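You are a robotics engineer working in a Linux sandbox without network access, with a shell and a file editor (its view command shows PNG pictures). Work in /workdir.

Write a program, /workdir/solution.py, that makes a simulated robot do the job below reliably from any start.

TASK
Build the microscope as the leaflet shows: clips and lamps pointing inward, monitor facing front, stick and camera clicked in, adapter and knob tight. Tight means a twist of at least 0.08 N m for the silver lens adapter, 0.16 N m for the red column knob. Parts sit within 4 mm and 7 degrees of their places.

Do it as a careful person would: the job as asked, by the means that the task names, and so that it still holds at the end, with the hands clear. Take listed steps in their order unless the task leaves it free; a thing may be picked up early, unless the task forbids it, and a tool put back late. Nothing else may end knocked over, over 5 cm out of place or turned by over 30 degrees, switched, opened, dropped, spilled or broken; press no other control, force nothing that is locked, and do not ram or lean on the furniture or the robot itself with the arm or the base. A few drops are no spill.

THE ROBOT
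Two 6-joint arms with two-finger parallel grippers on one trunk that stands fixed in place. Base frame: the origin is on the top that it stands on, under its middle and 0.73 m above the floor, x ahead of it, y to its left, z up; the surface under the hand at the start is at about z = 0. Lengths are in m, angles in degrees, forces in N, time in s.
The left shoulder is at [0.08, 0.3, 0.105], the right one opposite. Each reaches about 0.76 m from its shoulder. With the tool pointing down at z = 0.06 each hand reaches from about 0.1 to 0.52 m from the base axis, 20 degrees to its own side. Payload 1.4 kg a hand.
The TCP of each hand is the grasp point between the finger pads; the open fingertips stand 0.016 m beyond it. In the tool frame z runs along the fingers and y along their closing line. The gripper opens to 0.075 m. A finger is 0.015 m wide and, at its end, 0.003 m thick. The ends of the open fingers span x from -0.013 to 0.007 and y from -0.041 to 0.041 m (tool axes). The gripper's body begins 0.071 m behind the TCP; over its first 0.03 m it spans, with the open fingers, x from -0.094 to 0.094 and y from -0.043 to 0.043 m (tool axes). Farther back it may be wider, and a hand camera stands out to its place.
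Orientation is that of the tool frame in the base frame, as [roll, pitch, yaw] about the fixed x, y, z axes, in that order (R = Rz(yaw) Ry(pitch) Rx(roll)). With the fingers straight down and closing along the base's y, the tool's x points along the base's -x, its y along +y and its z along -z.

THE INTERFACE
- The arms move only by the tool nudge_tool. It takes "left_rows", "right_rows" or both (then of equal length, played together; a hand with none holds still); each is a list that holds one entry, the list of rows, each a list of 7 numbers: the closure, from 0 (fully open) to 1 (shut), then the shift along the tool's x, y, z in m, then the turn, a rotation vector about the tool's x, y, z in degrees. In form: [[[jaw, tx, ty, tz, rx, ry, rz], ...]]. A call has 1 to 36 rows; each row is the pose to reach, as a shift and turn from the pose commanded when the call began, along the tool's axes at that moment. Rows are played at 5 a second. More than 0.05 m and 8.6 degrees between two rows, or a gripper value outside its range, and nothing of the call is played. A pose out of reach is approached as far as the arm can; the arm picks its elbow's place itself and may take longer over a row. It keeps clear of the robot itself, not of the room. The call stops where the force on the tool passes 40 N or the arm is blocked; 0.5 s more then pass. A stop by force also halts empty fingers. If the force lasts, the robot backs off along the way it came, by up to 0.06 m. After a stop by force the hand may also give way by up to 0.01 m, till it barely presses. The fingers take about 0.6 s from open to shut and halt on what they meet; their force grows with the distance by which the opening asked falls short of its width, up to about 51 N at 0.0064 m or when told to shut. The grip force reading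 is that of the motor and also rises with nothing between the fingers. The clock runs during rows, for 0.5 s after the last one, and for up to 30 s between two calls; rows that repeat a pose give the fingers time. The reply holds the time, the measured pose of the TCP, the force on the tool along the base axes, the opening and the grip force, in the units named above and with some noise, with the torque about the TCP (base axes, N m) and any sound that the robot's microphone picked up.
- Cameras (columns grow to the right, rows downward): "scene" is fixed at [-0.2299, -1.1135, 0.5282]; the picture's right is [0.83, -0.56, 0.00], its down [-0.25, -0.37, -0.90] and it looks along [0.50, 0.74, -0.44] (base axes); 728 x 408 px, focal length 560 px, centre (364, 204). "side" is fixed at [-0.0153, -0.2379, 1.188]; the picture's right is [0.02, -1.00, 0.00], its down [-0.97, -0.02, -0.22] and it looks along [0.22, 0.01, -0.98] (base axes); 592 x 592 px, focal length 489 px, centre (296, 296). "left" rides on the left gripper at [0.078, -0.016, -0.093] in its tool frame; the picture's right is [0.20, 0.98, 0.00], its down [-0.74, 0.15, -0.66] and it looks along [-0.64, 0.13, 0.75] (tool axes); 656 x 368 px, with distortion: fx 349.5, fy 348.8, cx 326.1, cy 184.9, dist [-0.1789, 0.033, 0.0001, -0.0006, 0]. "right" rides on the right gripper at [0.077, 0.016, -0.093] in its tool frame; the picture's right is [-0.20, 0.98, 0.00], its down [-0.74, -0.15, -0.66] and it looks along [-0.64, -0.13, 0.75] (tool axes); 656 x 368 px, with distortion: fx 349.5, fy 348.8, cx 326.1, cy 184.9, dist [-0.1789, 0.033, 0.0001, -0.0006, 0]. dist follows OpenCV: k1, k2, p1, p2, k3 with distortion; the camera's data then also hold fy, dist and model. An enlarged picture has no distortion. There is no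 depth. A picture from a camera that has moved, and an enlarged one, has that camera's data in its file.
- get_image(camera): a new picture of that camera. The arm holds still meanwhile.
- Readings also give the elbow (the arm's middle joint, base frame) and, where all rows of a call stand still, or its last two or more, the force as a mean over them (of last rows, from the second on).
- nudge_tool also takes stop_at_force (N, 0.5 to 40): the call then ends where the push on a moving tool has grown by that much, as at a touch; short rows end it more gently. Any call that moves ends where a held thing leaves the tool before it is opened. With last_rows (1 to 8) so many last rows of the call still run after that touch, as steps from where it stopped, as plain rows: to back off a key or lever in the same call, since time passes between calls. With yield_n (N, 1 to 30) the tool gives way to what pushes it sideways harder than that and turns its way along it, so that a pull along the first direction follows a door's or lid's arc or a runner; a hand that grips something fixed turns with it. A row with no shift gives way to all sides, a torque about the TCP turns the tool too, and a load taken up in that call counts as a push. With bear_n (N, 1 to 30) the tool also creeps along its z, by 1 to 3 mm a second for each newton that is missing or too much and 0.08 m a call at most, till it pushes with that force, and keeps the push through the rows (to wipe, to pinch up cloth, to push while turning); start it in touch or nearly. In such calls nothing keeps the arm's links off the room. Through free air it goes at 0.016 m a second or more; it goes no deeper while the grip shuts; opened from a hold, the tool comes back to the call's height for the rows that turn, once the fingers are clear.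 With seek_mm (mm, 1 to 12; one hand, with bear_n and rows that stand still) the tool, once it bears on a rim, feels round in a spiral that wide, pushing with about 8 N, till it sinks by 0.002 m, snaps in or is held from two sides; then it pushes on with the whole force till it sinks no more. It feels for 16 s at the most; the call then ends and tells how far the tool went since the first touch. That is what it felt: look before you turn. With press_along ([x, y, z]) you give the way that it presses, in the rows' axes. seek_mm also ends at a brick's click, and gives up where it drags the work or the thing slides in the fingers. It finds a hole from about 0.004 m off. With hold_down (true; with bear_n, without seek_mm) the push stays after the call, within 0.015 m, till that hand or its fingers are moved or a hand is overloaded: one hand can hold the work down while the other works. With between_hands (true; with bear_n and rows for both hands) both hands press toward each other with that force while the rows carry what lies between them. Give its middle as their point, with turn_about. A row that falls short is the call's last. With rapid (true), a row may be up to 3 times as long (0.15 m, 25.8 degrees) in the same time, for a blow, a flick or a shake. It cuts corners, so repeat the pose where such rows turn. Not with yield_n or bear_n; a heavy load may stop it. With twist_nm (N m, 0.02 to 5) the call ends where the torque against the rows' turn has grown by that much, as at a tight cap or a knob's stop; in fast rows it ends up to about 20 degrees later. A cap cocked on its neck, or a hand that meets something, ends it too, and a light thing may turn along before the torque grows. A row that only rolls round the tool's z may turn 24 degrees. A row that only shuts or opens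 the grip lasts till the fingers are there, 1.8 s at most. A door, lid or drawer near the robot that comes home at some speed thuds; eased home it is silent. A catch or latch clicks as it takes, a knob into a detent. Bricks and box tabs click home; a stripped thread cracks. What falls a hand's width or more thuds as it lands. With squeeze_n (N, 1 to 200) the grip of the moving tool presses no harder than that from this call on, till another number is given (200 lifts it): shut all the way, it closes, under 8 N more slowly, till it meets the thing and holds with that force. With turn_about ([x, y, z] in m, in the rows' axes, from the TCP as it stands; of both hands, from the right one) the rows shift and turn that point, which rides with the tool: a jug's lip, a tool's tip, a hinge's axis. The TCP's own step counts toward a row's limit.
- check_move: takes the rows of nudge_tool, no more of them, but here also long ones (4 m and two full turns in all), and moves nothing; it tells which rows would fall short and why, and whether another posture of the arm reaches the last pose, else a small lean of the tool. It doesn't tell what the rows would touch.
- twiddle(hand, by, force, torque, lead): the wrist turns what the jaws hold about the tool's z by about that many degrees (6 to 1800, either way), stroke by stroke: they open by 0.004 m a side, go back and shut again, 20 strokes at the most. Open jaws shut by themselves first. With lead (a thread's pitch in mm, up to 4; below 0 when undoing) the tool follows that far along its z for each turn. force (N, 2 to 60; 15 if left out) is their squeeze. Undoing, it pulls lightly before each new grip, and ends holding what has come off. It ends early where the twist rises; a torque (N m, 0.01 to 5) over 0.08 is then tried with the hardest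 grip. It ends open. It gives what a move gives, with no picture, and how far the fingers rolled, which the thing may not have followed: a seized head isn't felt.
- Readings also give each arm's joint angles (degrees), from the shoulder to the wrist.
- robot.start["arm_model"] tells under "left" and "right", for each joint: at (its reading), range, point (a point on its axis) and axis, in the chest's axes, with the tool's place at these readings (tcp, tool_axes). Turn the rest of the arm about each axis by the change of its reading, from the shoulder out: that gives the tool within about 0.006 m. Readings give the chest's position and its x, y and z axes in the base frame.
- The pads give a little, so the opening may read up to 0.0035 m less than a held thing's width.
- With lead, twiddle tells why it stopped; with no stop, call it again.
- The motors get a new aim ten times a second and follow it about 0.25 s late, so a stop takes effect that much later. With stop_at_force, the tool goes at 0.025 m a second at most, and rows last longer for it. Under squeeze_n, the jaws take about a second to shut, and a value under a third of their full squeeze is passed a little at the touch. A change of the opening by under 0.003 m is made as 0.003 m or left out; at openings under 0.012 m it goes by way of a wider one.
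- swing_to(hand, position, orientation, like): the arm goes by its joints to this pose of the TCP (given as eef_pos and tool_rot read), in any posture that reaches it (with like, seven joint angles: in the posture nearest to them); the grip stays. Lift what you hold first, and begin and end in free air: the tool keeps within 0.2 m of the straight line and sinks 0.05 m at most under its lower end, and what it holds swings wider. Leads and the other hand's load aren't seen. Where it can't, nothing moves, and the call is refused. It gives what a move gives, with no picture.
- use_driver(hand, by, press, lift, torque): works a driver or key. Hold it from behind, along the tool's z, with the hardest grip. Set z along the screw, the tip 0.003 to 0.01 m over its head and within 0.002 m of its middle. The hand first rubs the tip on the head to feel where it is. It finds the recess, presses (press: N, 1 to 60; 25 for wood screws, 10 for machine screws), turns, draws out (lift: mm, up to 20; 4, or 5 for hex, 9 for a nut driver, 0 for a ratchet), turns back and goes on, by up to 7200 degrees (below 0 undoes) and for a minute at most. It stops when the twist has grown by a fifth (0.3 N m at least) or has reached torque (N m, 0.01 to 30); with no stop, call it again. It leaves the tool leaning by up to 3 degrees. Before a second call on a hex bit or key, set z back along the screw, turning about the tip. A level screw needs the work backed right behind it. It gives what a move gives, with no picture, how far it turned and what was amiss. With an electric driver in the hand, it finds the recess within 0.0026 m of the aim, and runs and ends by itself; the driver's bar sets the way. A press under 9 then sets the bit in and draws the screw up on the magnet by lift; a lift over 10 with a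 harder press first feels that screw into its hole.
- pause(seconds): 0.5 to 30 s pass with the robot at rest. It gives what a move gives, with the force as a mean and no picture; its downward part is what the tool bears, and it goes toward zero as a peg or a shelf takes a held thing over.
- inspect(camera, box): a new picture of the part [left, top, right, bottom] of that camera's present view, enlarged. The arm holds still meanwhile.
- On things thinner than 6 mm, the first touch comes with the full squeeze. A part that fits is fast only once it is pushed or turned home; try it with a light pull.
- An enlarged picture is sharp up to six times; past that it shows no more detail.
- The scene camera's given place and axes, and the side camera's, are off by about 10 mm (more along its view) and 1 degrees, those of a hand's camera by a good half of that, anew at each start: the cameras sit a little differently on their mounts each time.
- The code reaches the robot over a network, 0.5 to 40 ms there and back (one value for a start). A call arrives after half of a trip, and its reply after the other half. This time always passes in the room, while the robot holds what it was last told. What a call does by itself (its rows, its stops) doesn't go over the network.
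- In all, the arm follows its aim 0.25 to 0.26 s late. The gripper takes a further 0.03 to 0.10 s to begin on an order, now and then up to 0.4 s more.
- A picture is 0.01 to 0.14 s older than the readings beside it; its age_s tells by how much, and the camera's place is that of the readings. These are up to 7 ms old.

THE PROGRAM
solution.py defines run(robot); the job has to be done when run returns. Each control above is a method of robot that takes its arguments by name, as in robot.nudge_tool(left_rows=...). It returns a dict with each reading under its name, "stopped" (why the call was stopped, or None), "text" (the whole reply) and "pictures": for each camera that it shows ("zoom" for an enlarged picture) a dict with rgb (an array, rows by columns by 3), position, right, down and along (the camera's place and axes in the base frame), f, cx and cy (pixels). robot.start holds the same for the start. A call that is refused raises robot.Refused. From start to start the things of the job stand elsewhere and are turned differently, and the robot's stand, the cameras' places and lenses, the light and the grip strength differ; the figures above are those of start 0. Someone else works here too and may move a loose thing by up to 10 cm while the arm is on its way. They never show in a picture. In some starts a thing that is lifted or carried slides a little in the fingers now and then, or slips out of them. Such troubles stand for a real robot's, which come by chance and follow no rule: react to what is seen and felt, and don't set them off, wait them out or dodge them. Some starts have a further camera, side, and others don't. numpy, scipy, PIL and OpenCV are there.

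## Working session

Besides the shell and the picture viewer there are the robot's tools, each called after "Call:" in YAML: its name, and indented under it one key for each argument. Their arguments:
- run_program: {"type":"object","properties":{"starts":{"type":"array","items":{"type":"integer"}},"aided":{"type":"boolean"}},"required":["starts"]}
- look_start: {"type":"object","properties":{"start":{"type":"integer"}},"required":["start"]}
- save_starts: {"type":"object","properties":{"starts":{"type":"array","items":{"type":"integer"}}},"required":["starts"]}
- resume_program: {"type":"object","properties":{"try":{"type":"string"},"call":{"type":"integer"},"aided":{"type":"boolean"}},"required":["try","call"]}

Start 0 reads:
time_s: 0.0
left_eef_pos: [0.3969, 0.2953, 0.1206]
left_tool_rot: [-179.6, -0.4, 180.0]
left_contact_force: [0.3, -0.6, -0.7]
left_wrist_torque: [-0.01, 0.0, -0.01]
left_opening: 0.075
left_gripper_force: 0.1
left_joint angles: [0.5, 24.8, 0.0, 75.4, 80.2, 89.6, 0.5]
left_elbow: [0.191, 0.299, 0.3449]
right_eef_pos: [0.397, -0.2952, 0.1237]
right_tool_rot: [179.6, -1.1, -180.0]
right_contact_force: [0.1, -0.5, 0.2]
right_wrist_torque: [0.05, 0.01, 0.05]
right_opening: 0.075
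right_gripper_force: 0.0
right_joint angles: [0.5, 25.7, 0.0, 73.5, 82.0, 89.5, 0.5]
right_elbow: [0.1939, -0.2991, 0.343]
chest position: [-0.0001, -0.0001, 0.1051]
chest axes: [[1.0, 0.0, 0.0], [0.0, 1.0, 0.0], [0.0, 0.0, 1.0]]
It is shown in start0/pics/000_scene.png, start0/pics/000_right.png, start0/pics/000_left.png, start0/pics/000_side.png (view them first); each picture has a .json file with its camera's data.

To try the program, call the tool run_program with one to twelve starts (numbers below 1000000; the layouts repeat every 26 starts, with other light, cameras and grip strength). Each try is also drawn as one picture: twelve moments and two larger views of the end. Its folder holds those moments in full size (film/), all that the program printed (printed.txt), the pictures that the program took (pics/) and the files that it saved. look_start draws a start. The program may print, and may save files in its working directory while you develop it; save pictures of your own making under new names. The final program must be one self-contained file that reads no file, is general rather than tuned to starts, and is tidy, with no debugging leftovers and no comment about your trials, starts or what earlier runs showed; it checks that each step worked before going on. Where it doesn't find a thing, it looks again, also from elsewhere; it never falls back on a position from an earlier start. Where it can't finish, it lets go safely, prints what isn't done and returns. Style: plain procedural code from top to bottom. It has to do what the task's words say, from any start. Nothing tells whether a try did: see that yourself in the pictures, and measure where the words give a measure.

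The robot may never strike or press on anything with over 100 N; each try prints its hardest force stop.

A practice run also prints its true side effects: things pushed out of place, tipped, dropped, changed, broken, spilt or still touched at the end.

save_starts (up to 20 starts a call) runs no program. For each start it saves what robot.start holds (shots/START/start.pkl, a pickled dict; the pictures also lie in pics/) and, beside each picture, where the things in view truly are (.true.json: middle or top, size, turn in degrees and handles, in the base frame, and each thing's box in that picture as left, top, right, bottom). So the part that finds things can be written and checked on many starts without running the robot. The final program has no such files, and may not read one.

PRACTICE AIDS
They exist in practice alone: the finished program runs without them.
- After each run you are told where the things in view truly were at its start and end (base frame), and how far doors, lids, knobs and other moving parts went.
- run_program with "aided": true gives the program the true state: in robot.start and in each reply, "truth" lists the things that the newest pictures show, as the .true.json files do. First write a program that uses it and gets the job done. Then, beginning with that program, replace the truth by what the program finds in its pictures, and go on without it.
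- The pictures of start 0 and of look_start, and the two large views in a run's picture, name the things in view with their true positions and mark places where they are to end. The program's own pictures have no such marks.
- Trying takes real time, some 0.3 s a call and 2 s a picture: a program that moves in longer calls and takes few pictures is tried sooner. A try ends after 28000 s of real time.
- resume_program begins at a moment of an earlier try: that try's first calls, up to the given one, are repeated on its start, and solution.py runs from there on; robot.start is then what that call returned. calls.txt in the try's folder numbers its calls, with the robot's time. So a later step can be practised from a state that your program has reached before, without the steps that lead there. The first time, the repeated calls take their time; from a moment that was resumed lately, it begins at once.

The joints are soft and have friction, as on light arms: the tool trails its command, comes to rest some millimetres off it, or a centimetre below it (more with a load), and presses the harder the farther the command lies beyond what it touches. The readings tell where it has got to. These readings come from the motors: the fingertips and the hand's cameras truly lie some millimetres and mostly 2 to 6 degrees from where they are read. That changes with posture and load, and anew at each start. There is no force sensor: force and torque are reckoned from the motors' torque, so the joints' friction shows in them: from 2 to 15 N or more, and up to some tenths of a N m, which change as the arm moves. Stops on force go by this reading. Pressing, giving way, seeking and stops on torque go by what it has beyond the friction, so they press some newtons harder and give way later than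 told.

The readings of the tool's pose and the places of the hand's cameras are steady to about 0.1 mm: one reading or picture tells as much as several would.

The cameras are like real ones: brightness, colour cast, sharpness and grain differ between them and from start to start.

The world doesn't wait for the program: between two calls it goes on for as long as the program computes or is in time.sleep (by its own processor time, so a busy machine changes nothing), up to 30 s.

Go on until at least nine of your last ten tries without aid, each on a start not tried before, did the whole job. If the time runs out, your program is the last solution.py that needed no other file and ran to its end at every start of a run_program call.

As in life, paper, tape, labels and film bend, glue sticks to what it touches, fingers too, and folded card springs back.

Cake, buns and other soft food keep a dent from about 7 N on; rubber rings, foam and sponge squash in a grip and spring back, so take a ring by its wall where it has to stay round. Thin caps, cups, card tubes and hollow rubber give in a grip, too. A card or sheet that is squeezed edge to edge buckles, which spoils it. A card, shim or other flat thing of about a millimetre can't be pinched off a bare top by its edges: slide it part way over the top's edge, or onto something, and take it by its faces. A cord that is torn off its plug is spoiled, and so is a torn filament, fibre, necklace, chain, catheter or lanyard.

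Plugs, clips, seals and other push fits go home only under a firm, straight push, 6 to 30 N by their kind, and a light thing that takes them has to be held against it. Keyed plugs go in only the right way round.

```bash
cd /workdir; ls -laR . | head -60; nproc; free -g; python3 -c "import numpy, scipy, cv2, PIL; print(numpy.__version__, scipy.__version__, cv2.__version__, PIL.__version__)"
```

```text
.:
total 16
drwxr-xr-x  4 agent agent 4096 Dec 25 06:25 .
drwxr-xr-x 22 root  root  4096 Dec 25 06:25 ..
drwxr-xr-x  2 agent agent 4096 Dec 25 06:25 pics
drwxr-xr-x  3 agent agent 4096 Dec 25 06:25 start0

./pics:
total 8
drwxr-xr-x 2 agent agent 4096 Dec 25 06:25 .
drwxr-xr-x 4 agent agent 4096 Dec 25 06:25 ..

./start0:
total 12
drwxr-xr-x 3 agent agent 4096 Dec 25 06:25 .
drwxr-xr-x 4 agent agent 4096 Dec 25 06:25 ..
drwxr-xr-x 2 agent agent 4096 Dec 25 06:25 pics

./start0/pics:
total 1656
drwxr-xr-x 2 agent agent   4096 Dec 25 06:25 .
drwxr-xr-x 3 agent agent   4096 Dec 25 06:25 ..
-rw-r--r-- 1 agent agent    274 Jan  1  1970 000_left.json
-rw-r--r-- 1 agent agent 340900 Jan  1  1970 000_left.png
-rw-r--r-- 1 agent agent    277 Jan  1  1970 000_right.json
-rw-r--r-- 1 agent agent 278706 Jan  1  1970 000_right.png
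-rw-r--r-- 1 agent agent    200 Jan  1  1970 000_scene.json
-rw-r--r-- 1 agent agent 535075 Jan  1  1970 000_scene.png
-rw-r--r-- 1 agent agent    196 Jan  1  1970 000_side.json
-rw-r--r-- 1 agent agent 507414 Jan  1  1970 000_side.png
2
               total        used        free      shared  buff/cache   available
Mem:               3           0           3           0           0           3
Swap:              0           0           0
2.3.5 1.16.1 4.12.0 12.3.0
```

View /workdir/start0/pics/000_scene.png

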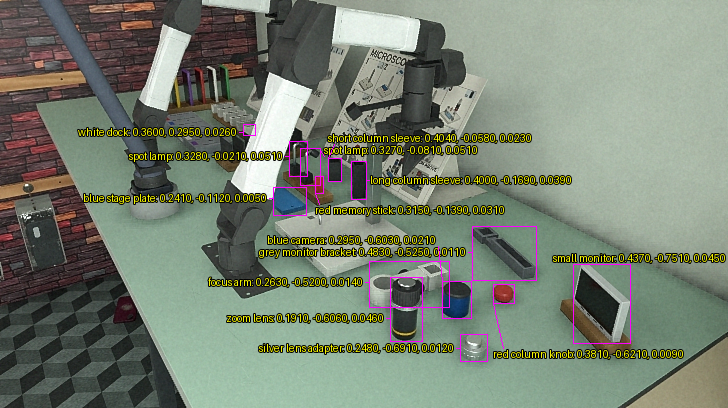

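View /workdir/start0/pics/000_side.png

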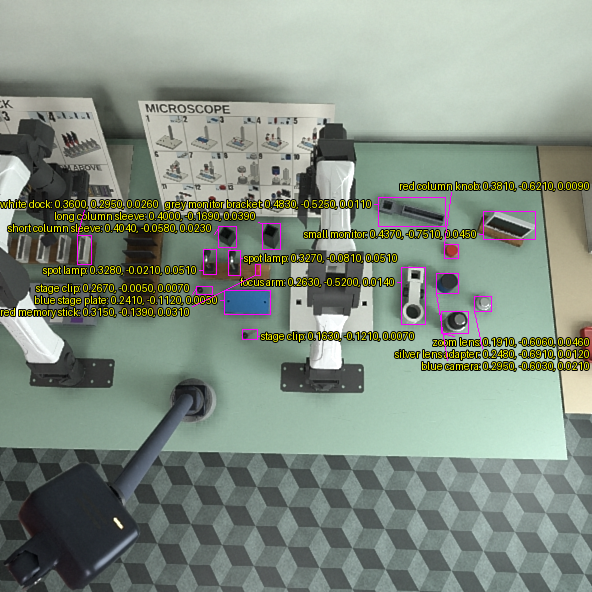

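View /workdir/start0/pics/000_left.png

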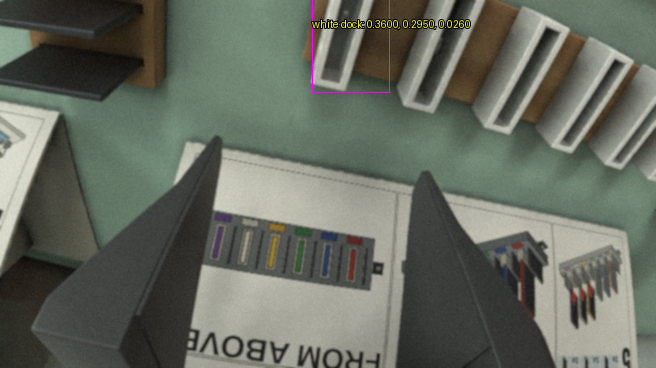

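View /workdir/start0/pics/000_right.png

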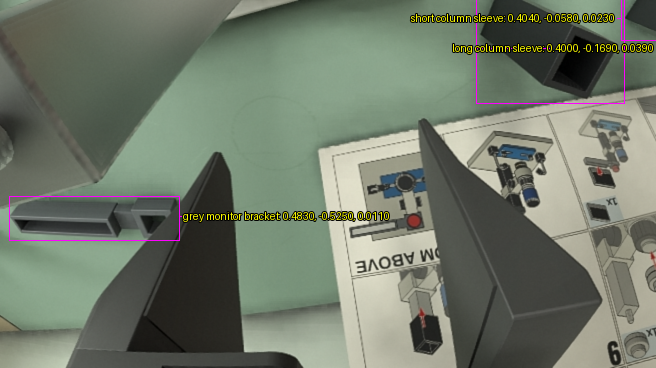

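Call:
save_starts:
  starts: [0,1,2,3,4,5,6,7,8,9,10,11,12]

```text
shots/0: start.pkl, pics/000_scene.true.json, pics/000_right.true.json, pics/000_left.true.json, pics/000_side.true.json
shots/1: start.pkl, pics/000_scene.true.json, pics/000_right.true.json, pics/000_left.true.json, pics/000_side.true.json
shots/2: start.pkl, pics/000_scene.true.json, pics/000_right.true.json, pics/000_left.true.json, pics/000_side.true.json
shots/3: start.pkl, pics/000_scene.true.json, pics/000_right.true.json, pics/000_left.true.json, pics/000_side.true.json
shots/4: start.pkl, pics/000_scene.true.json, pics/000_right.true.json, pics/000_left.true.json, pics/000_side.true.json
shots/5: start.pkl, pics/000_scene.true.json, pics/000_right.true.json, pics/000_left.true.json, pics/000_side.true.json
shots/6: start.pkl, pics/000_scene.true.json, pics/000_right.true.json, pics/000_left.true.json, pics/000_side.true.json
shots/7: start.pkl, pics/000_scene.true.json, pics/000_right.true.json, pics/000_left.true.json, pics/000_side.true.json
shots/8: start.pkl, pics/000_scene.true.json, pics/000_right.true.json, pics/000_left.true.json, pics/000_side.true.json
shots/9: start.pkl, pics/000_scene.true.json, pics/000_right.true.json, pics/000_left.true.json, pics/000_side.true.json
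shots/10: start.pkl, pics/000_scene.true.json, pics/000_right.true.json, pics/000_left.true.json, pics/000_side.true.json
shots/11: start.pkl, pics/000_scene.true.json, pics/000_right.true.json, pics/000_left.true.json, pics/000_side.true.json
shots/12: start.pkl, pics/000_scene.true.json, pics/000_right.true.json, pics/000_left.true.json, pics/000_side.true.json
```

```bash
cd /workdir; cat start0/pics/*.json; ls -R shots | head -40
```

```text
{"position": [0.32, 0.2802, 0.2148], "right": [-0.2023, 0.9793, -0.006], "down": [0.7419, 0.1572, 0.6518], "along": [0.6392, 0.1274, -0.7584], "f": 349.5, "cx": 326.1, "cy": 184.9, "fy": 348.8, "dist": [-0.1789, 0.033, 0.0001, -0.0006, 0], "model": "radial", "age_s": 0.035}{"position": [0.3218, -0.2796, 0.2189], "right": [0.2036, 0.979, 0.0041], "down": [0.7508, -0.1588, 0.6412], "along": [0.6284, -0.1274, -0.7673], "f": 349.5, "cx": 326.1, "cy": 184.9, "fy": 348.8, "dist": [-0.1789, 0.033, 0.0001, -0.0006, 0], "model": "radial", "age_s": 0.036}{"position": [-0.2299, -1.1135, 0.5282], "right": [0.8284, -0.5601, 0.0], "down": [-0.2471, -0.3655, -0.8974], "along": [0.5027, 0.7434, -0.4412], "f": 560.5, "cx": 364.0, "cy": 204.0, "age_s": 0.072}{"position": [-0.0153, -0.2379, 1.188], "right": [0.0227, -0.9997, 0.0], "down": [-0.975, -0.0221, -0.221], "along": [0.2209, 0.005, -0.9753], "f": 489.2, "cx": 296.0, "cy": 296.0, "age_s": 0.052}shots:
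0
1
10
11
12
2
3
4
5
6
7
8
9

shots/0:
pics
start.pkl

shots/0/pics:
000_left.json
000_left.png
000_left.true.json
000_right.json
000_right.png
000_right.true.json
000_scene.json
000_scene.png
000_scene.true.json
000_side.json
000_side.png
000_side.true.json

shots/1:
pics
start.pkl

shots/1/pics:
000_left.json
000_left.png
```

```bash
cd /workdir; python3 -c "
import json
for c in ['scene','side','left','right']:
    d=json.load(open(f'shots/0/pics/000_{c}.true.json'))
    print(c, type(d))
    if isinstance(d,dict):
        for k,v in d.items(): print(k,v)
    else:
        for v in d: print(v)
"; python3 -c "
import pickle
d=pickle.load(open('shots/0/start.pkl','rb'))
for k,v in d.items():
    if k=='pictures':
        for c,p in v.items(): print(c,{a:(b if a!='rgb' else b.shape) for a,b in p.items()})
    else: print(k,':',v)
"
```

```text
scene <class 'dict'>
time_s 0.0
things [{'name': 'blue stage plate', 'centre': [0.241, -0.112, 0.005], 'size': [0.11, 0.056, 0.01], 'yaw': -90.0, 'tilt': 0, 'foot_top_z': [0.0, 0.01], 'box': [273, 187, 306, 215]}, {'name': 'stage clip', 'centre': [0.267, -0.005, 0.007], 'size': [0.038, 0.015, 0.014], 'yaw': -101.0, 'tilt': 0, 'foot_top_z': [0.0, 0.014]}, {'name': 'spot lamp', 'centre': [0.328, -0.021, 0.051], 'size': [0.043, 0.022, 0.09], 'yaw': -1.0, 'tilt': 0, 'foot_top_z': [0.006, 0.096], 'box': [289, 141, 307, 176]}, {'name': 'stage clip', 'centre': [0.163, -0.121, 0.007], 'size': [0.038, 0.015, 0.014], 'yaw': -60.0, 'tilt': 0, 'foot_top_z': [0.0, 0.014]}, {'name': 'spot lamp', 'centre': [0.327, -0.081, 0.051], 'size': [0.043, 0.022, 0.09], 'yaw': -1.0, 'tilt': 0, 'foot_top_z': [0.006, 0.096], 'box': [300, 148, 320, 185]}, {'name': 'long column sleeve', 'centre': [0.4, -0.169, 0.039], 'size': [0.03, 0.03, 0.078], 'yaw': -115.0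, 'tilt': 0, 'foot_top_z': [0.0, 0.078], 'box': [351, 161, 366, 199]}, {'name': 'short column sleeve', 'centre': [0.404, -0.058, 0.023], 'size': [0.03, 0.03, 0.046], 'yaw': -120.0, 'tilt': 0, 'foot_top_z': [0.0, 0.046], 'box': [328, 158, 341, 181]}, {'name': 'focus arm', 'centre': [0.263, -0.52, 0.014], 'size': [0.05, 0.137, 0.028], 'yaw': -96.0, 'tilt': 0, 'foot_top_z': [0.0, 0.028], 'box': [369, 261, 449, 307]}, {'name': 'zoom lens', 'centre': [0.191, -0.606, 0.046], 'size': [0.046, 0.046, 0.092], 'yaw': -68.0, 'tilt': 0, 'foot_top_z': [0.0, 0.092], 'box': [390, 277, 422, 341]}, {'name': 'grey monitor bracket', 'centre': [0.483, -0.525, 0.011], 'size': [0.165, 0.036, 0.022], 'yaw': -105.0, 'tilt': 0, 'foot_top_z': [0.0, 0.022], 'box': [472, 226, 536, 280]}, {'name': 'small monitor', 'centre': [0.437, -0.751, 0.045], 'size': [0.1, 0.014, 0.08], 'yaw': -110.0, 'tilt': 0, 'foot_top_z': [0.005, 0.085], 'box': [573, 264, 630, 343]}, {'name': 'red memory stick', 'centre': [0.315, -0.139, 0.031], 'size': [0.009, 0.018, 0.046], 'yaw': -91.0, 'tilt': 0, 'foot_top_z': [0.008, 0.054], 'box': [315, 176, 323, 193]}, {'name': 'silver lens adapter', 'centre': [0.248, -0.691, 0.012], 'size': [0.036, 0.036, 0.024], 'yaw': -97.0, 'tilt': 0, 'foot_top_z': [0.0, 0.024], 'box': [460, 334, 487, 361]}, {'name': 'blue camera', 'centre': [0.295, -0.603, 0.021], 'size': [0.042, 0.042, 0.041], 'yaw': -63.0, 'tilt': 0, 'foot_top_z': [0.0, 0.041], 'box': [442, 281, 471, 318]}, {'name': 'red column knob', 'centre': [0.381, -0.621, 0.009], 'size': [0.032, 0.031, 0.018], 'yaw': -113.0, 'tilt': 0, 'foot_top_z': [0.0, 0.018], 'box': [493, 284, 514, 303]}, {'name': 'white dock', 'centre': [0.36, 0.295, 0.026], 'size': [0.018, 0.066, 0.034], 'yaw': -90.0, 'tilt': 0, 'foot_top_z': [0.009, 0.043], 'box': [243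, 124, 255, 135]}]
side <class 'dict'>
time_s 0.0
things [{'name': 'blue stage plate', 'centre': [0.241, -0.112, 0.005], 'size': [0.11, 0.056, 0.01], 'yaw': -90.0, 'tilt': 0, 'foot_top_z': [0.0, 0.01], 'box': [224, 290, 270, 314]}, {'name': 'stage clip', 'centre': [0.267, -0.005, 0.007], 'size': [0.038, 0.015, 0.014], 'yaw': -101.0, 'tilt': 0, 'foot_top_z': [0.0, 0.014], 'box': [196, 286, 212, 294]}, {'name': 'spot lamp', 'centre': [0.328, -0.021, 0.051], 'size': [0.043, 0.022, 0.09], 'yaw': -1.0, 'tilt': 0, 'foot_top_z': [0.006, 0.096], 'box': [203, 249, 216, 274]}, {'name': 'stage clip', 'centre': [0.163, -0.121, 0.007], 'size': [0.038, 0.015, 0.014], 'yaw': -60.0, 'tilt': 0, 'foot_top_z': [0.0, 0.014], 'box': [242, 329, 257, 339]}, {'name': 'spot lamp', 'centre': [0.327, -0.081, 0.051], 'size': [0.043, 0.022, 0.09], 'yaw': -1.0, 'tilt': 0, 'foot_top_z': [0.006, 0.096], 'box': [228, 250, 240, 275]}, {'name': 'long column sleeve', 'centre': [0.4, -0.169, 0.039], 'size': [0.03, 0.03, 0.078], 'yaw': -115.0, 'tilt': 0, 'foot_top_z': [0.0, 0.078], 'box': [262, 223, 280, 249]}, {'name': 'short column sleeve', 'centre': [0.404, -0.058, 0.023], 'size': [0.03, 0.03, 0.046], 'yaw': -120.0, 'tilt': 0, 'foot_top_z': [0.0, 0.046], 'box': [218, 226, 236, 247]}, {'name': 'focus arm', 'centre': [0.263, -0.52, 0.014], 'size': [0.05, 0.137, 0.028], 'yaw': -96.0, 'tilt': 0, 'foot_top_z': [0.0, 0.028], 'box': [401, 267, 425, 324]}, {'name': 'zoom lens', 'centre': [0.191, -0.606, 0.046], 'size': [0.046, 0.046, 0.092], 'yaw': -68.0, 'tilt': 0, 'foot_top_z': [0.0, 0.092], 'box': [441, 311, 468, 333]}, {'name': 'grey monitor bracket', 'centre': [0.483, -0.525, 0.011], 'size': [0.165, 0.036, 0.022], 'yaw': -105.0, 'tilt': 0, 'foot_top_z': [0.0, 0.022], 'box': [378, 197, 445, 226]}, {'name': 'small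 monitor', 'centre': [0.437, -0.751, 0.045], 'size': [0.1, 0.014, 0.08], 'yaw': -110.0, 'tilt': 0, 'foot_top_z': [0.005, 0.085], 'box': [483, 211, 535, 239]}, {'name': 'red memory stick', 'centre': [0.315, -0.139, 0.031], 'size': [0.009, 0.018, 0.046], 'yaw': -91.0, 'tilt': 0, 'foot_top_z': [0.008, 0.054], 'box': [255, 264, 260, 275]}, {'name': 'silver lens adapter', 'centre': [0.248, -0.691, 0.012], 'size': [0.036, 0.036, 0.024], 'yaw': -97.0, 'tilt': 0, 'foot_top_z': [0.0, 0.024], 'box': [474, 296, 491, 311]}, {'name': 'blue camera', 'centre': [0.295, -0.603, 0.021], 'size': [0.042, 0.042, 0.041], 'yaw': -63.0, 'tilt': 0, 'foot_top_z': [0.0, 0.041], 'box': [436, 273, 458, 293]}, {'name': 'red column knob', 'centre': [0.381, -0.621, 0.009], 'size': [0.032, 0.031, 0.018], 'yaw': -113.0, 'tilt': 0, 'foot_top_z': [0.0, 0.018], 'box': [444, 244, 458, 258]}, {'name': 'white dock', 'centre': [0.36, 0.295, 0.026], 'size': [0.018, 0.066, 0.034], 'yaw': -90.0, 'tilt': 0, 'foot_top_z': [0.009, 0.043], 'box': [77, 235, 91, 264]}]
left <class 'dict'>
time_s 0.0
things [{'name': 'blue stage plate', 'centre': [0.241, -0.112, 0.005], 'size': [0.11, 0.056, 0.01], 'yaw': -90.0, 'tilt': 0, 'foot_top_z': [0.0, 0.01]}, {'name': 'stage clip', 'centre': [0.267, -0.005, 0.007], 'size': [0.038, 0.015, 0.014], 'yaw': -101.0, 'tilt': 0, 'foot_top_z': [0.0, 0.014]}, {'name': 'spot lamp', 'centre': [0.328, -0.021, 0.051], 'size': [0.043, 0.022, 0.09], 'yaw': -1.0, 'tilt': 0, 'foot_top_z': [0.006, 0.096]}, {'name': 'stage clip', 'centre': [0.163, -0.121, 0.007], 'size': [0.038, 0.015, 0.014], 'yaw': -60.0, 'tilt': 0, 'foot_top_z': [0.0, 0.014]}, {'name': 'spot lamp', 'centre': [0.327, -0.081, 0.051], 'size': [0.043, 0.022, 0.09], 'yaw': -1.0, 'tilt': 0, 'foot_top_z': [0.006, 0.096]}, {'name': 'long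 column sleeve', 'centre': [0.4, -0.169, 0.039], 'size': [0.03, 0.03, 0.078], 'yaw': -115.0, 'tilt': 0, 'foot_top_z': [0.0, 0.078]}, {'name': 'short column sleeve', 'centre': [0.404, -0.058, 0.023], 'size': [0.03, 0.03, 0.046], 'yaw': -120.0, 'tilt': 0, 'foot_top_z': [0.0, 0.046]}, {'name': 'focus arm', 'centre': [0.263, -0.52, 0.014], 'size': [0.05, 0.137, 0.028], 'yaw': -96.0, 'tilt': 0, 'foot_top_z': [0.0, 0.028]}, {'name': 'zoom lens', 'centre': [0.191, -0.606, 0.046], 'size': [0.046, 0.046, 0.092], 'yaw': -68.0, 'tilt': 0, 'foot_top_z': [0.0, 0.092]}, {'name': 'grey monitor bracket', 'centre': [0.483, -0.525, 0.011], 'size': [0.165, 0.036, 0.022], 'yaw': -105.0, 'tilt': 0, 'foot_top_z': [0.0, 0.022]}, {'name': 'small monitor', 'centre': [0.437, -0.751, 0.045], 'size': [0.1, 0.014, 0.08], 'yaw': -110.0, 'tilt': 0, 'foot_top_z': [0.005, 0.085]}, {'name': 'red memory stick', 'centre': [0.315, -0.139, 0.031], 'size': [0.009, 0.018, 0.046], 'yaw': -91.0, 'tilt': 0, 'foot_top_z': [0.008, 0.054]}, {'name': 'silver lens adapter', 'centre': [0.248, -0.691, 0.012], 'size': [0.036, 0.036, 0.024], 'yaw': -97.0, 'tilt': 0, 'foot_top_z': [0.0, 0.024]}, {'name': 'blue camera', 'centre': [0.295, -0.603, 0.021], 'size': [0.042, 0.042, 0.041], 'yaw': -63.0, 'tilt': 0, 'foot_top_z': [0.0, 0.041]}, {'name': 'red column knob', 'centre': [0.381, -0.621, 0.009], 'size': [0.032, 0.031, 0.018], 'yaw': -113.0, 'tilt': 0, 'foot_top_z': [0.0, 0.018]}, {'name': 'white dock', 'centre': [0.36, 0.295, 0.026], 'size': [0.018, 0.066, 0.034], 'yaw': -90.0, 'tilt': 0, 'foot_top_z': [0.009, 0.043], 'box': [312, -39, 389, 92]}]
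right <class 'dict'>
time_s 0.0
things [{'name': 'blue stage plate', 'centre': [0.241, -0.112, 0.005], 'size': [0.11, 0.056, 0.01], 'yaw': -90.0, 'tilt': 0, 'foot_top_z': [0.0, 0.01]}, {'name': 'stage clip', 'centre': [0.267, -0.005, 0.007], 'size': [0.038, 0.015, 0.014], 'yaw': -101.0, 'tilt': 0, 'foot_top_z': [0.0, 0.014]}, {'name': 'spot lamp', 'centre': [0.328, -0.021, 0.051], 'size': [0.043, 0.022, 0.09], 'yaw': -1.0, 'tilt': 0, 'foot_top_z': [0.006, 0.096]}, {'name': 'stage clip', 'centre': [0.163, -0.121, 0.007], 'size': [0.038, 0.015, 0.014], 'yaw': -60.0, 'tilt': 0, 'foot_top_z': [0.0, 0.014]}, {'name': 'spot lamp', 'centre': [0.327, -0.081, 0.051], 'size': [0.043, 0.022, 0.09], 'yaw': -1.0, 'tilt': 0, 'foot_top_z': [0.006, 0.096]}, {'name': 'long column sleeve', 'centre': [0.4, -0.169, 0.039], 'size': [0.03, 0.03, 0.078], 'yaw': -115.0, 'tilt': 0, 'foot_top_z': [0.0, 0.078], 'box': [476, -13, 624, 103]}, {'name': 'short column sleeve', 'centre': [0.404, -0.058, 0.023], 'size': [0.03, 0.03, 0.046], 'yaw': -120.0, 'tilt': 0, 'foot_top_z': [0.0, 0.046], 'box': [621, -9, 663, 40]}, {'name': 'focus arm', 'centre': [0.263, -0.52, 0.014], 'size': [0.05, 0.137, 0.028], 'yaw': -96.0, 'tilt': 0, 'foot_top_z': [0.0, 0.028]}, {'name': 'zoom lens', 'centre': [0.191, -0.606, 0.046], 'size': [0.046, 0.046, 0.092], 'yaw': -68.0, 'tilt': 0, 'foot_top_z': [0.0, 0.092]}, {'name': 'grey monitor bracket', 'centre': [0.483, -0.525, 0.011], 'size': [0.165, 0.036, 0.022], 'yaw': -105.0, 'tilt': 0, 'foot_top_z': [0.0, 0.022], 'box': [9, 196, 179, 240]}, {'name': 'small monitor', 'centre': [0.437, -0.751, 0.045], 'size': [0.1, 0.014, 0.08], 'yaw': -110.0, 'tilt': 0, 'foot_top_z': [0.005, 0.085]}, {'name': 'red memory stick', 'centre': [0.315, -0.139, 0.031], 'size': [0.009, 0.018, 0.046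], 'yaw': -91.0, 'tilt': 0, 'foot_top_z': [0.008, 0.054]}, {'name': 'silver lens adapter', 'centre': [0.248, -0.691, 0.012], 'size': [0.036, 0.036, 0.024], 'yaw': -97.0, 'tilt': 0, 'foot_top_z': [0.0, 0.024]}, {'name': 'blue camera', 'centre': [0.295, -0.603, 0.021], 'size': [0.042, 0.042, 0.041], 'yaw': -63.0, 'tilt': 0, 'foot_top_z': [0.0, 0.041]}, {'name': 'red column knob', 'centre': [0.381, -0.621, 0.009], 'size': [0.032, 0.031, 0.018], 'yaw': -113.0, 'tilt': 0, 'foot_top_z': [0.0, 0.018]}, {'name': 'white dock', 'centre': [0.36, 0.295, 0.026], 'size': [0.018, 0.066, 0.034], 'yaw': -90.0, 'tilt': 0, 'foot_top_z': [0.009, 0.043]}]
stopped : None
text : time_s: 0.0
left_eef_pos: [0.3969, 0.2953, 0.1206]
left_tool_rot: [-179.6, -0.4, 180.0]
left_contact_force: [0.3, -0.6, -0.7]
left_wrist_torque: [-0.01, 0.0, -0.01]
left_opening: 0.075
left_gripper_force: 0.1
left_joint angles: [0.5, 24.8, 0.0, 75.4, 80.2, 89.6, 0.5]
left_elbow: [0.191, 0.299, 0.3449]
right_eef_pos: [0.397, -0.2952, 0.1237]
right_tool_rot: [179.6, -1.1, -180.0]
right_contact_force: [0.1, -0.5, 0.2]
right_wrist_torque: [0.05, 0.01, 0.05]
right_opening: 0.075
right_gripper_force: 0.0
right_joint angles: [0.5, 25.7, 0.0, 73.5, 82.0, 89.5, 0.5]
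right_elbow: [0.1939, -0.2991, 0.343]
chest position: [-0.0001, -0.0001, 0.1051]
chest axes: [[1.0, 0.0, 0.0], [0.0, 1.0, 0.0], [0.0, 0.0, 1.0]]
time_s : 0.0
left_eef_pos : [0.3969, 0.2953, 0.1206]
left_tool_rot : [-179.6, -0.4, 180.0]
left_contact_force : [0.3, -0.6, -0.7]
left_wrist_torque : [-0.01, 0.0, -0.01]
left_opening : 0.075
left_gripper_force : 0.1
left_joint angles : [0.5, 24.8, 0.0, 75.4, 80.2, 89.6, 0.5]
left_elbow : [0.191, 0.299, 0.3449]
right_eef_pos : [0.397, -0.2952, 0.1237]
right_tool_rot : [179.6, -1.1, -180.0]
right_contact_force : [0.1, -0.5, 0.2]
right_wrist_torque : [0.05, 0.01, 0.05]
right_opening : 0.075
right_gripper_force : 0.0
right_joint angles : [0.5, 25.7, 0.0, 73.5, 82.0, 89.5, 0.5]
right_elbow : [0.1939, -0.2991, 0.343]
chest position : [-0.0001, -0.0001, 0.1051]
chest axes : [[1.0, 0.0, 0.0], [0.0, 1.0, 0.0], [0.0, 0.0, 1.0]]
scene {'position': array([-0.2299, -1.1135,  0.5282]), 'right': array([ 0.8284, -0.5601,  0.    ]), 'down': array([-0.2471, -0.3655, -0.8974]), 'along': array([ 0.5027,  0.7434, -0.4412]), 'f': 560.5, 'cx': 364.0, 'cy': 204.0, 'age_s': 0.072, 'rgb': (408, 728, 3)}
right {'position': array([ 0.3218, -0.2796,  0.2189]), 'right': array([0.2036, 0.979 , 0.0041]), 'down': array([ 0.7508, -0.1588,  0.6412]), 'along': array([ 0.6284, -0.1274, -0.7673]), 'f': 349.5, 'cx': 326.1, 'cy': 184.9, 'fy': 348.8, 'dist': array([-1.789e-01,  3.300e-02,  1.000e-04, -6.000e-04,  0.000e+00]), 'model': 'radial', 'age_s': 0.036, 'rgb': (368, 656, 3)}
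left {'position': array([0.32  , 0.2802, 0.2148]), 'right': array([-0.2023,  0.9793, -0.006 ]), 'down': array([0.7419, 0.1572, 0.6518]), 'along': array([ 0.6392,  0.1274, -0.7584]), 'f': 349.5, 'cx': 326.1, 'cy': 184.9, 'fy': 348.8, 'dist': array([-1.789e-01,  3.300e-02,  1.000e-04, -6.000e-04,  0.000e+00]), 'model': 'radial', 'age_s': 0.035, 'rgb': (368, 656, 3)}
side {'position': array([-0.0153, -0.2379,  1.188 ]), 'right': array([ 0.0227, -0.9997,  0.    ]), 'down': array([-0.975 , -0.0221, -0.221 ]), 'along': array([ 0.2209,  0.005 , -0.9753]), 'f': 489.2, 'cx': 296.0, 'cy': 296.0, 'age_s': 0.052, 'rgb': (592, 592, 3)}
arm_model : {'left': {'at': [0.55, 24.79, 0.0, 75.37, 80.19, 89.57, 0.51], 'range': [[-148.0, 173.0], [-88.0, 118.0], [0.0, 0.0], [2.0, 175.0], [-88.0, 88.0], [2.0, 178.0], [-118.0, 118.0]], 'point': [[0.06, 0.3, -0.0409], [0.08, 0.2998, 0.0], [0.08, 0.2998, 0.0], [0.1907, 0.2987, 0.2397], [0.4424, 0.2963, 0.2556], [0.4814, 0.296, 0.1814], [0.4417, 0.2961, 0.1463]], 'axis': [[0.0, 0.0, -1.0], [0.0096, 1.0, 0.0], [0.0, 0.0, 0.0], [0.0096, 1.0, 0.0], [0.0096, 1.0, 0.0], [0.9999, -0.0096, -0.006], [0.0061, 0.0074, 1.0]], 'slides': [False, False, False, False, False, False, False], 'tcp': [0.3969, 0.2951, 0.0156], 'tool_axes': [[-1.0, 0.0007, 0.0061], [0.0006, 1.0, -0.0074], [-0.0061, -0.0074, -1.0]]}, 'right': {'at': [0.5, 25.69, 0.0, 73.48, 81.97, 89.54, 0.52], 'range': [[-148.0, 173.0], [-88.0, 118.0], [0.0, 0.0], [2.0, 175.0], [-88.0, 88.0], [2.0, 178.0], [-118.0, 118.0]], 'point': [[0.06, -0.3, -0.0409], [0.08, -0.2998, 0.0], [0.08, -0.2998, 0.0], [0.1944, -0.2988, 0.2379], [0.4458, -0.2966, 0.2581], [0.4839, -0.2963, 0.1834], [0.4437, -0.2964, 0.1489]], 'axis': [[0.0, 0.0, 1.0], [-0.0087, 1.0, 0.0], [0.0, 0.0, 0.0], [-0.0087, 1.0, 0.0], [-0.0087, 1.0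, 0.0], [-0.9998, -0.0087, 0.0199], [-0.02, 0.0078, -0.9998]], 'slides': [False, False, False, False, False, False, False], 'tcp': [0.3971, -0.2953, 0.0188], 'tool_axes': [[-0.9998, 0.0003, 0.02], [0.0004, 1.0, 0.0078], [-0.02, 0.0078, -0.9998]]}}
```

Call:
save_starts:
  starts: [13,14,15,16,17,18,19,20,21,22,23,24,25]

```text
shots/13: start.pkl, pics/000_scene.true.json, pics/000_right.true.json, pics/000_left.true.json, pics/000_side.true.json
shots/14: start.pkl, pics/000_scene.true.json, pics/000_right.true.json, pics/000_left.true.json, pics/000_side.true.json
shots/15: start.pkl, pics/000_scene.true.json, pics/000_right.true.json, pics/000_left.true.json, pics/000_side.true.json
shots/16: start.pkl, pics/000_scene.true.json, pics/000_right.true.json, pics/000_left.true.json, pics/000_side.true.json
shots/17: start.pkl, pics/000_scene.true.json, pics/000_right.true.json, pics/000_left.true.json, pics/000_side.true.json
shots/18: start.pkl, pics/000_scene.true.json, pics/000_right.true.json, pics/000_left.true.json, pics/000_side.true.json
shots/19: start.pkl, pics/000_scene.true.json, pics/000_right.true.json, pics/000_left.true.json, pics/000_side.true.json
shots/20: start.pkl, pics/000_scene.true.json, pics/000_right.true.json, pics/000_left.true.json, pics/000_side.true.json
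shots/21: start.pkl, pics/000_scene.true.json, pics/000_right.true.json, pics/000_left.true.json, pics/000_side.true.json
shots/22: start.pkl, pics/000_scene.true.json, pics/000_right.true.json, pics/000_left.true.json, pics/000_side.true.json
shots/23: start.pkl, pics/000_scene.true.json, pics/000_right.true.json, pics/000_left.true.json, pics/000_side.true.json
shots/24: start.pkl, pics/000_scene.true.json, pics/000_right.true.json, pics/000_left.true.json, pics/000_side.true.json
shots/25: start.pkl, pics/000_scene.true.json, pics/000_right.true.json, pics/000_left.true.json, pics/000_side.true.json
```

```bash
cd /workdir; mkdir -p dev tmp; cat > dev/mont.py <<'EOF'
import sys, cv2, numpy as np
def mont(files, cols, out, scale=1.0, labels=None):
    ims=[cv2.imread(f) if isinstance(f,str) else f for f in files]
    ims=[cv2.resize(i,None,fx=scale,fy=scale,interpolation=cv2.INTER_AREA if scale<1 else cv2.INTER_CUBIC) if i is not None else np.zeros((10,10,3),np.uint8) for i in ims]
    h=max(i.shape[0] for i in ims); w=max(i.shape[1] for i in ims)
    rows=(len(ims)+cols-1)//cols
    M=np.zeros((rows*h,cols*w,3),np.uint8)
    for k,i in enumerate(ims):
        r,c=divmod(k,cols); M[r*h:r*h+i.shape[0],c*w:c*w+i.shape[1]]=i
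        lab=labels[k] if labels else (files[k].split('/')[-1] if isinstance(files[k],str) else str(k))
        cv2.putText(M,lab,(c*w+4,r*h+16),0,0.5,(0,255,255),1)
    cv2.imwrite(out,M)
if __name__=='__main__':
    mont(sys.argv[4:],int(sys.argv[2]),sys.argv[1],float(sys.argv[3]))
EOF
python3 -c "
import pickle,json,os
for s in range(26):
    d=pickle.load(open(f'shots/{s}/start.pkl','rb'))
    P=d['pictures']
    print(s,list(P),[ (c,P[c]['rgb'].shape[:2],P[c]['f']) for c in P], P['scene']['position'], P['side']['position'] if 'side' in P else None, d['right_eef_pos'], d['left_eef_pos'], d['chest position'])
"
python3 -c "
import sys; sys.path.insert(0,'dev')
from mont import mont
mont([f'shots/{s}/pics/000_side.png' for s in range(1,7)],3,'tmp/a.png',1.0,[str(s) for s in range(1,7)])
mont([f'shots/{s}/pics/000_scene.png' for s in range(1,7)],2,'tmp/b.png',1.0,[str(s) for s in range(1,7)])
"
```

```text
0 ['scene', 'right', 'left', 'side'] [('scene', (408, 728), 560.5), ('right', (368, 656), 349.5), ('left', (368, 656), 349.5), ('side', (592, 592), 489.2)] [-0.2299 -1.1135  0.5282] [-0.0153 -0.2379  1.188 ] [0.397, -0.2952, 0.1237] [0.3969, 0.2953, 0.1206] [-0.0001, -0.0001, 0.1051]
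1 ['scene', 'right', 'left', 'side'] [('scene', (408, 728), 505.6), ('right', (368, 656), 349.5), ('left', (368, 656), 349.5), ('side', (592, 592), 460.3)] [ 0.3033 -0.7311  0.4975] [-0.103   0.0158  1.0756] [0.3972, -0.2957, 0.1242] [0.1915, 0.626, 0.1199] [0.0001, 0.0002, 0.1052]
2 ['scene', 'right', 'left', 'side'] [('scene', (408, 728), 560.5), ('right', (368, 656), 349.5), ('left', (368, 656), 349.5), ('side', (592, 592), 505.7)] [-0.3464  0.537   0.4469] [-0.0302 -0.124   1.1327] [0.3991, -0.2958, 0.1236] [0.3966, 0.2959, 0.1203] [-0.0002, -0.0001, 0.1052]
3 ['scene', 'right', 'left', 'side'] [('scene', (408, 728), 560.5), ('right', (368, 656), 349.5), ('left', (368, 656), 349.5), ('side', (592, 592), 530.9)] [-0.5671 -1.2855  0.5533] [-0.0465 -0.0148  1.1476] [0.3968, -0.2954, 0.1237] [0.3964, 0.2958, 0.1204] [-0.0001, -0.0001, 0.1052]
4 ['scene', 'right', 'left', 'side'] [('scene', (408, 728), 484.1), ('right', (368, 656), 349.5), ('left', (368, 656), 349.5), ('side', (592, 592), 783.0)] [ 0.079  -1.1312  0.4631] [-0.186  -0.4471  1.4214] [0.3987, -0.2958, 0.1233] [0.3968, 0.2953, 0.1203] [0.0001, 0.0002, 0.105]
5 ['scene', 'right', 'left', 'side'] [('scene', (408, 728), 560.5), ('right', (368, 656), 349.5), ('left', (368, 656), 349.5), ('side', (592, 592), 566.8)] [ 0.5488 -1.3746  0.6071] [ 0.0719 -0.0317  1.1016] [0.1599, -0.5463, 0.1236] [0.3978, 0.2951, 0.1151] [0.0001, -0.0, 0.105]
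6 ['scene', 'right', 'left', 'side'] [('scene', (408, 728), 560.5), ('right', (368, 656), 349.5), ('left', (368, 656), 349.5), ('side', (592, 592), 548.0)] [-0.6269  0.7138  0.6528] [ 0.372  -0.2138  1.1831] [0.3973, -0.2957, 0.1239] [0.3979, 0.2958, 0.1173] [0.0, 0.0001, 0.1049]
7 ['scene', 'right', 'left', 'side'] [('scene', (408, 728), 560.5), ('right', (368, 656), 349.5), ('left', (368, 656), 349.5), ('side', (592, 592), 526.7)] [-0.2328  0.5825  0.5467] [-0.0284 -0.3376  1.1419] [0.398, -0.2963, 0.1235] [0.3987, 0.2962, 0.1155] [-0.0001, -0.0, 0.105]
8 ['scene', 'right', 'left', 'side'] [('scene', (408, 728), 560.5), ('right', (368, 656), 349.5), ('left', (368, 656), 349.5), ('side', (592, 592), 725.0)] [-0.4741 -1.3755  0.5307] [-0.2431 -0.4719  1.4605] [0.3981, -0.2952, 0.1238] [0.3943, 0.2953, 0.1215] [0.0, 0.0001, 0.1051]
9 ['scene', 'right', 'left', 'side'] [('scene', (408, 728), 460.0), ('right', (368, 656), 349.5), ('left', (368, 656), 349.5), ('side', (592, 592), 546.4)] [-0.0221 -1.0863  0.5354] [-0.0336 -0.2096  1.1392] [0.3949, -0.2959, 0.1257] [0.3957, 0.2963, 0.1258] [0.0, -0.0001, 0.1051]
10 ['scene', 'right', 'left', 'side'] [('scene', (408, 728), 560.5), ('right', (368, 656), 349.5), ('left', (368, 656), 349.5), ('side', (592, 592), 574.8)] [-0.4847 -1.0713  0.5891] [-0.0409 -0.203   1.0719] [0.3963, -0.2955, 0.1242] [0.3933, 0.2954, 0.1229] [-0.0001, 0.0002, 0.105]
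11 ['scene', 'right', 'left', 'side'] [('scene', (408, 728), 560.5), ('right', (368, 656), 349.5), ('left', (368, 656), 349.5), ('side', (592, 592), 499.3)] [-0.2621 -1.0873  0.3905] [-0.1109 -0.2855  1.1225] [0.3976, -0.3028, 0.1251] [0.3959, 0.2949, 0.1221] [-0.0, 0.0001, 0.1051]
12 ['scene', 'right', 'left', 'side'] [('scene', (408, 728), 560.5), ('right', (368, 656), 349.5), ('left', (368, 656), 349.5), ('side', (592, 592), 532.0)] [-0.5725 -1.3305  0.4048] [-0.0429 -0.0643  1.1511] [0.397, -0.2958, 0.1239] [0.3969, 0.295, 0.1205] [0.0, -0.0001, 0.105]
13 ['scene', 'right', 'left', 'side'] [('scene', (408, 728), 560.5), ('right', (368, 656), 349.5), ('left', (368, 656), 349.5), ('side', (592, 592), 492.7)] [-0.7053  0.6677  0.7062] [-0.082  -0.2022  1.1839] [0.3966, -0.2953, 0.124] [0.3965, 0.2953, 0.1208] [-0.0, -0.0, 0.1048]
14 ['scene', 'right', 'left', 'side'] [('scene', (408, 728), 560.5), ('right', (368, 656), 349.5), ('left', (368, 656), 349.5), ('side', (592, 592), 538.8)] [-0.6402  0.7223  0.6427] [-0.0603 -0.4882  1.1357] [0.0867, -0.6392, 0.1252] [0.3957, 0.2962, 0.122] [-0.0, 0.0, 0.105]
15 ['scene', 'right', 'left', 'side'] [('scene', (408, 728), 560.5), ('right', (368, 656), 349.5), ('left', (368, 656), 349.5), ('side', (592, 592), 768.0)] [ 0.2418 -1.4605  0.6159] [0.0154 0.4705 0.8794] [0.3965, -0.2955, 0.1245] [0.3969, 0.2959, 0.1208] [-0.0001, -0.0, 0.1051]
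16 ['scene', 'right', 'left', 'side'] [('scene', (408, 728), 560.5), ('right', (368, 656), 349.5), ('left', (368, 656), 349.5), ('side', (592, 592), 607.4)] [-0.7239  0.7338  0.4479] [ 0.4978 -0.3717  1.1068] [0.3973, -0.2957, 0.1234] [0.3962, 0.2955, 0.1206] [-0.0001, 0.0002, 0.1051]
17 ['scene', 'right', 'left', 'side'] [('scene', (408, 728), 560.5), ('right', (368, 656), 349.5), ('left', (368, 656), 349.5), ('side', (592, 592), 557.0)] [-0.2873 -1.429   0.5408] [-0.0376 -0.2958  1.1544] [0.398, -0.2954, 0.1241] [0.3983, 0.2955, 0.1106] [0.0001, 0.0001, 0.1052]
18 ['scene', 'right', 'left', 'side'] [('scene', (408, 728), 560.5), ('right', (368, 656), 349.5), ('left', (368, 656), 349.5), ('side', (592, 592), 535.1)] [-0.4629 -0.9939  0.6984] [0.3866 0.0945 1.0889] [0.3967, -0.2956, 0.1245] [0.3971, 0.2949, 0.1276] [-0.0001, -0.0, 0.1052]
19 ['scene', 'right', 'left', 'side'] [('scene', (408, 728), 560.5), ('right', (368, 656), 349.5), ('left', (368, 656), 349.5), ('side', (592, 592), 749.6)] [-0.1558  0.6477  0.5763] [-0.2425 -0.0425  1.4538] [0.1604, -0.542, 0.1248] [0.3971, 0.2955, 0.122] [0.0001, -0.0001, 0.1048]
20 ['scene', 'right', 'left', 'side'] [('scene', (408, 728), 531.4), ('right', (368, 656), 349.5), ('left', (368, 656), 349.5), ('side', (592, 592), 813.3)] [-0.1498  0.66    0.382 ] [-0.4043 -0.8922  0.8622] [0.2309, -0.5021, 0.1233] [0.3966, 0.295, 0.1208] [0.0, 0.0002, 0.105]
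21 ['scene', 'right', 'left', 'side'] [('scene', (408, 728), 560.5), ('right', (368, 656), 349.5), ('left', (368, 656), 349.5), ('side', (592, 592), 557.7)] [ 0.1269 -0.9809  0.3336] [0.0707 0.179  1.0222] [0.3971, -0.2961, 0.1244] [0.3954, 0.2954, 0.121] [0.0, -0.0001, 0.1048]
22 ['scene', 'right', 'left', 'side'] [('scene', (408, 728), 560.5), ('right', (368, 656), 349.5), ('left', (368, 656), 349.5), ('side', (592, 592), 696.0)] [ 0.0627 -1.5642  0.4361] [-0.1491 -0.0032  1.4686] [0.3973, -0.2956, 0.1238] [0.3969, 0.2951, 0.126] [-0.0001, -0.0001, 0.1049]
23 ['scene', 'right', 'left', 'side'] [('scene', (408, 728), 560.5), ('right', (368, 656), 349.5), ('left', (368, 656), 349.5), ('side', (592, 592), 633.0)] [-0.5186 -1.3585  0.4119] [ 0.3797 -0.3916  1.5259] [0.3968, -0.2958, 0.1237] [0.3968, 0.2953, 0.1206] [0.0, -0.0, 0.1049]
24 ['scene', 'right', 'left', 'side'] [('scene', (408, 728), 560.5), ('right', (368, 656), 349.5), ('left', (368, 656), 349.5), ('side', (592, 592), 741.0)] [-0.7082  0.6563  0.6552] [ 0.4626 -0.3632  1.5352] [0.3976, -0.2958, 0.1235] [0.3972, 0.2958, 0.1208] [-0.0, 0.0, 0.105]
25 ['scene', 'right', 'left', 'side'] [('scene', (408, 728), 560.5), ('right', (368, 656), 349.5), ('left', (368, 656), 349.5), ('side', (592, 592), 459.4)] [-0.7459  0.6819  0.5108] [ 0.1095 -0.2982  1.213 ] [0.3967, -0.2962, 0.1243] [0.3967, 0.2957, 0.1209] [-0.0001, 0.0001, 0.1051]
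```

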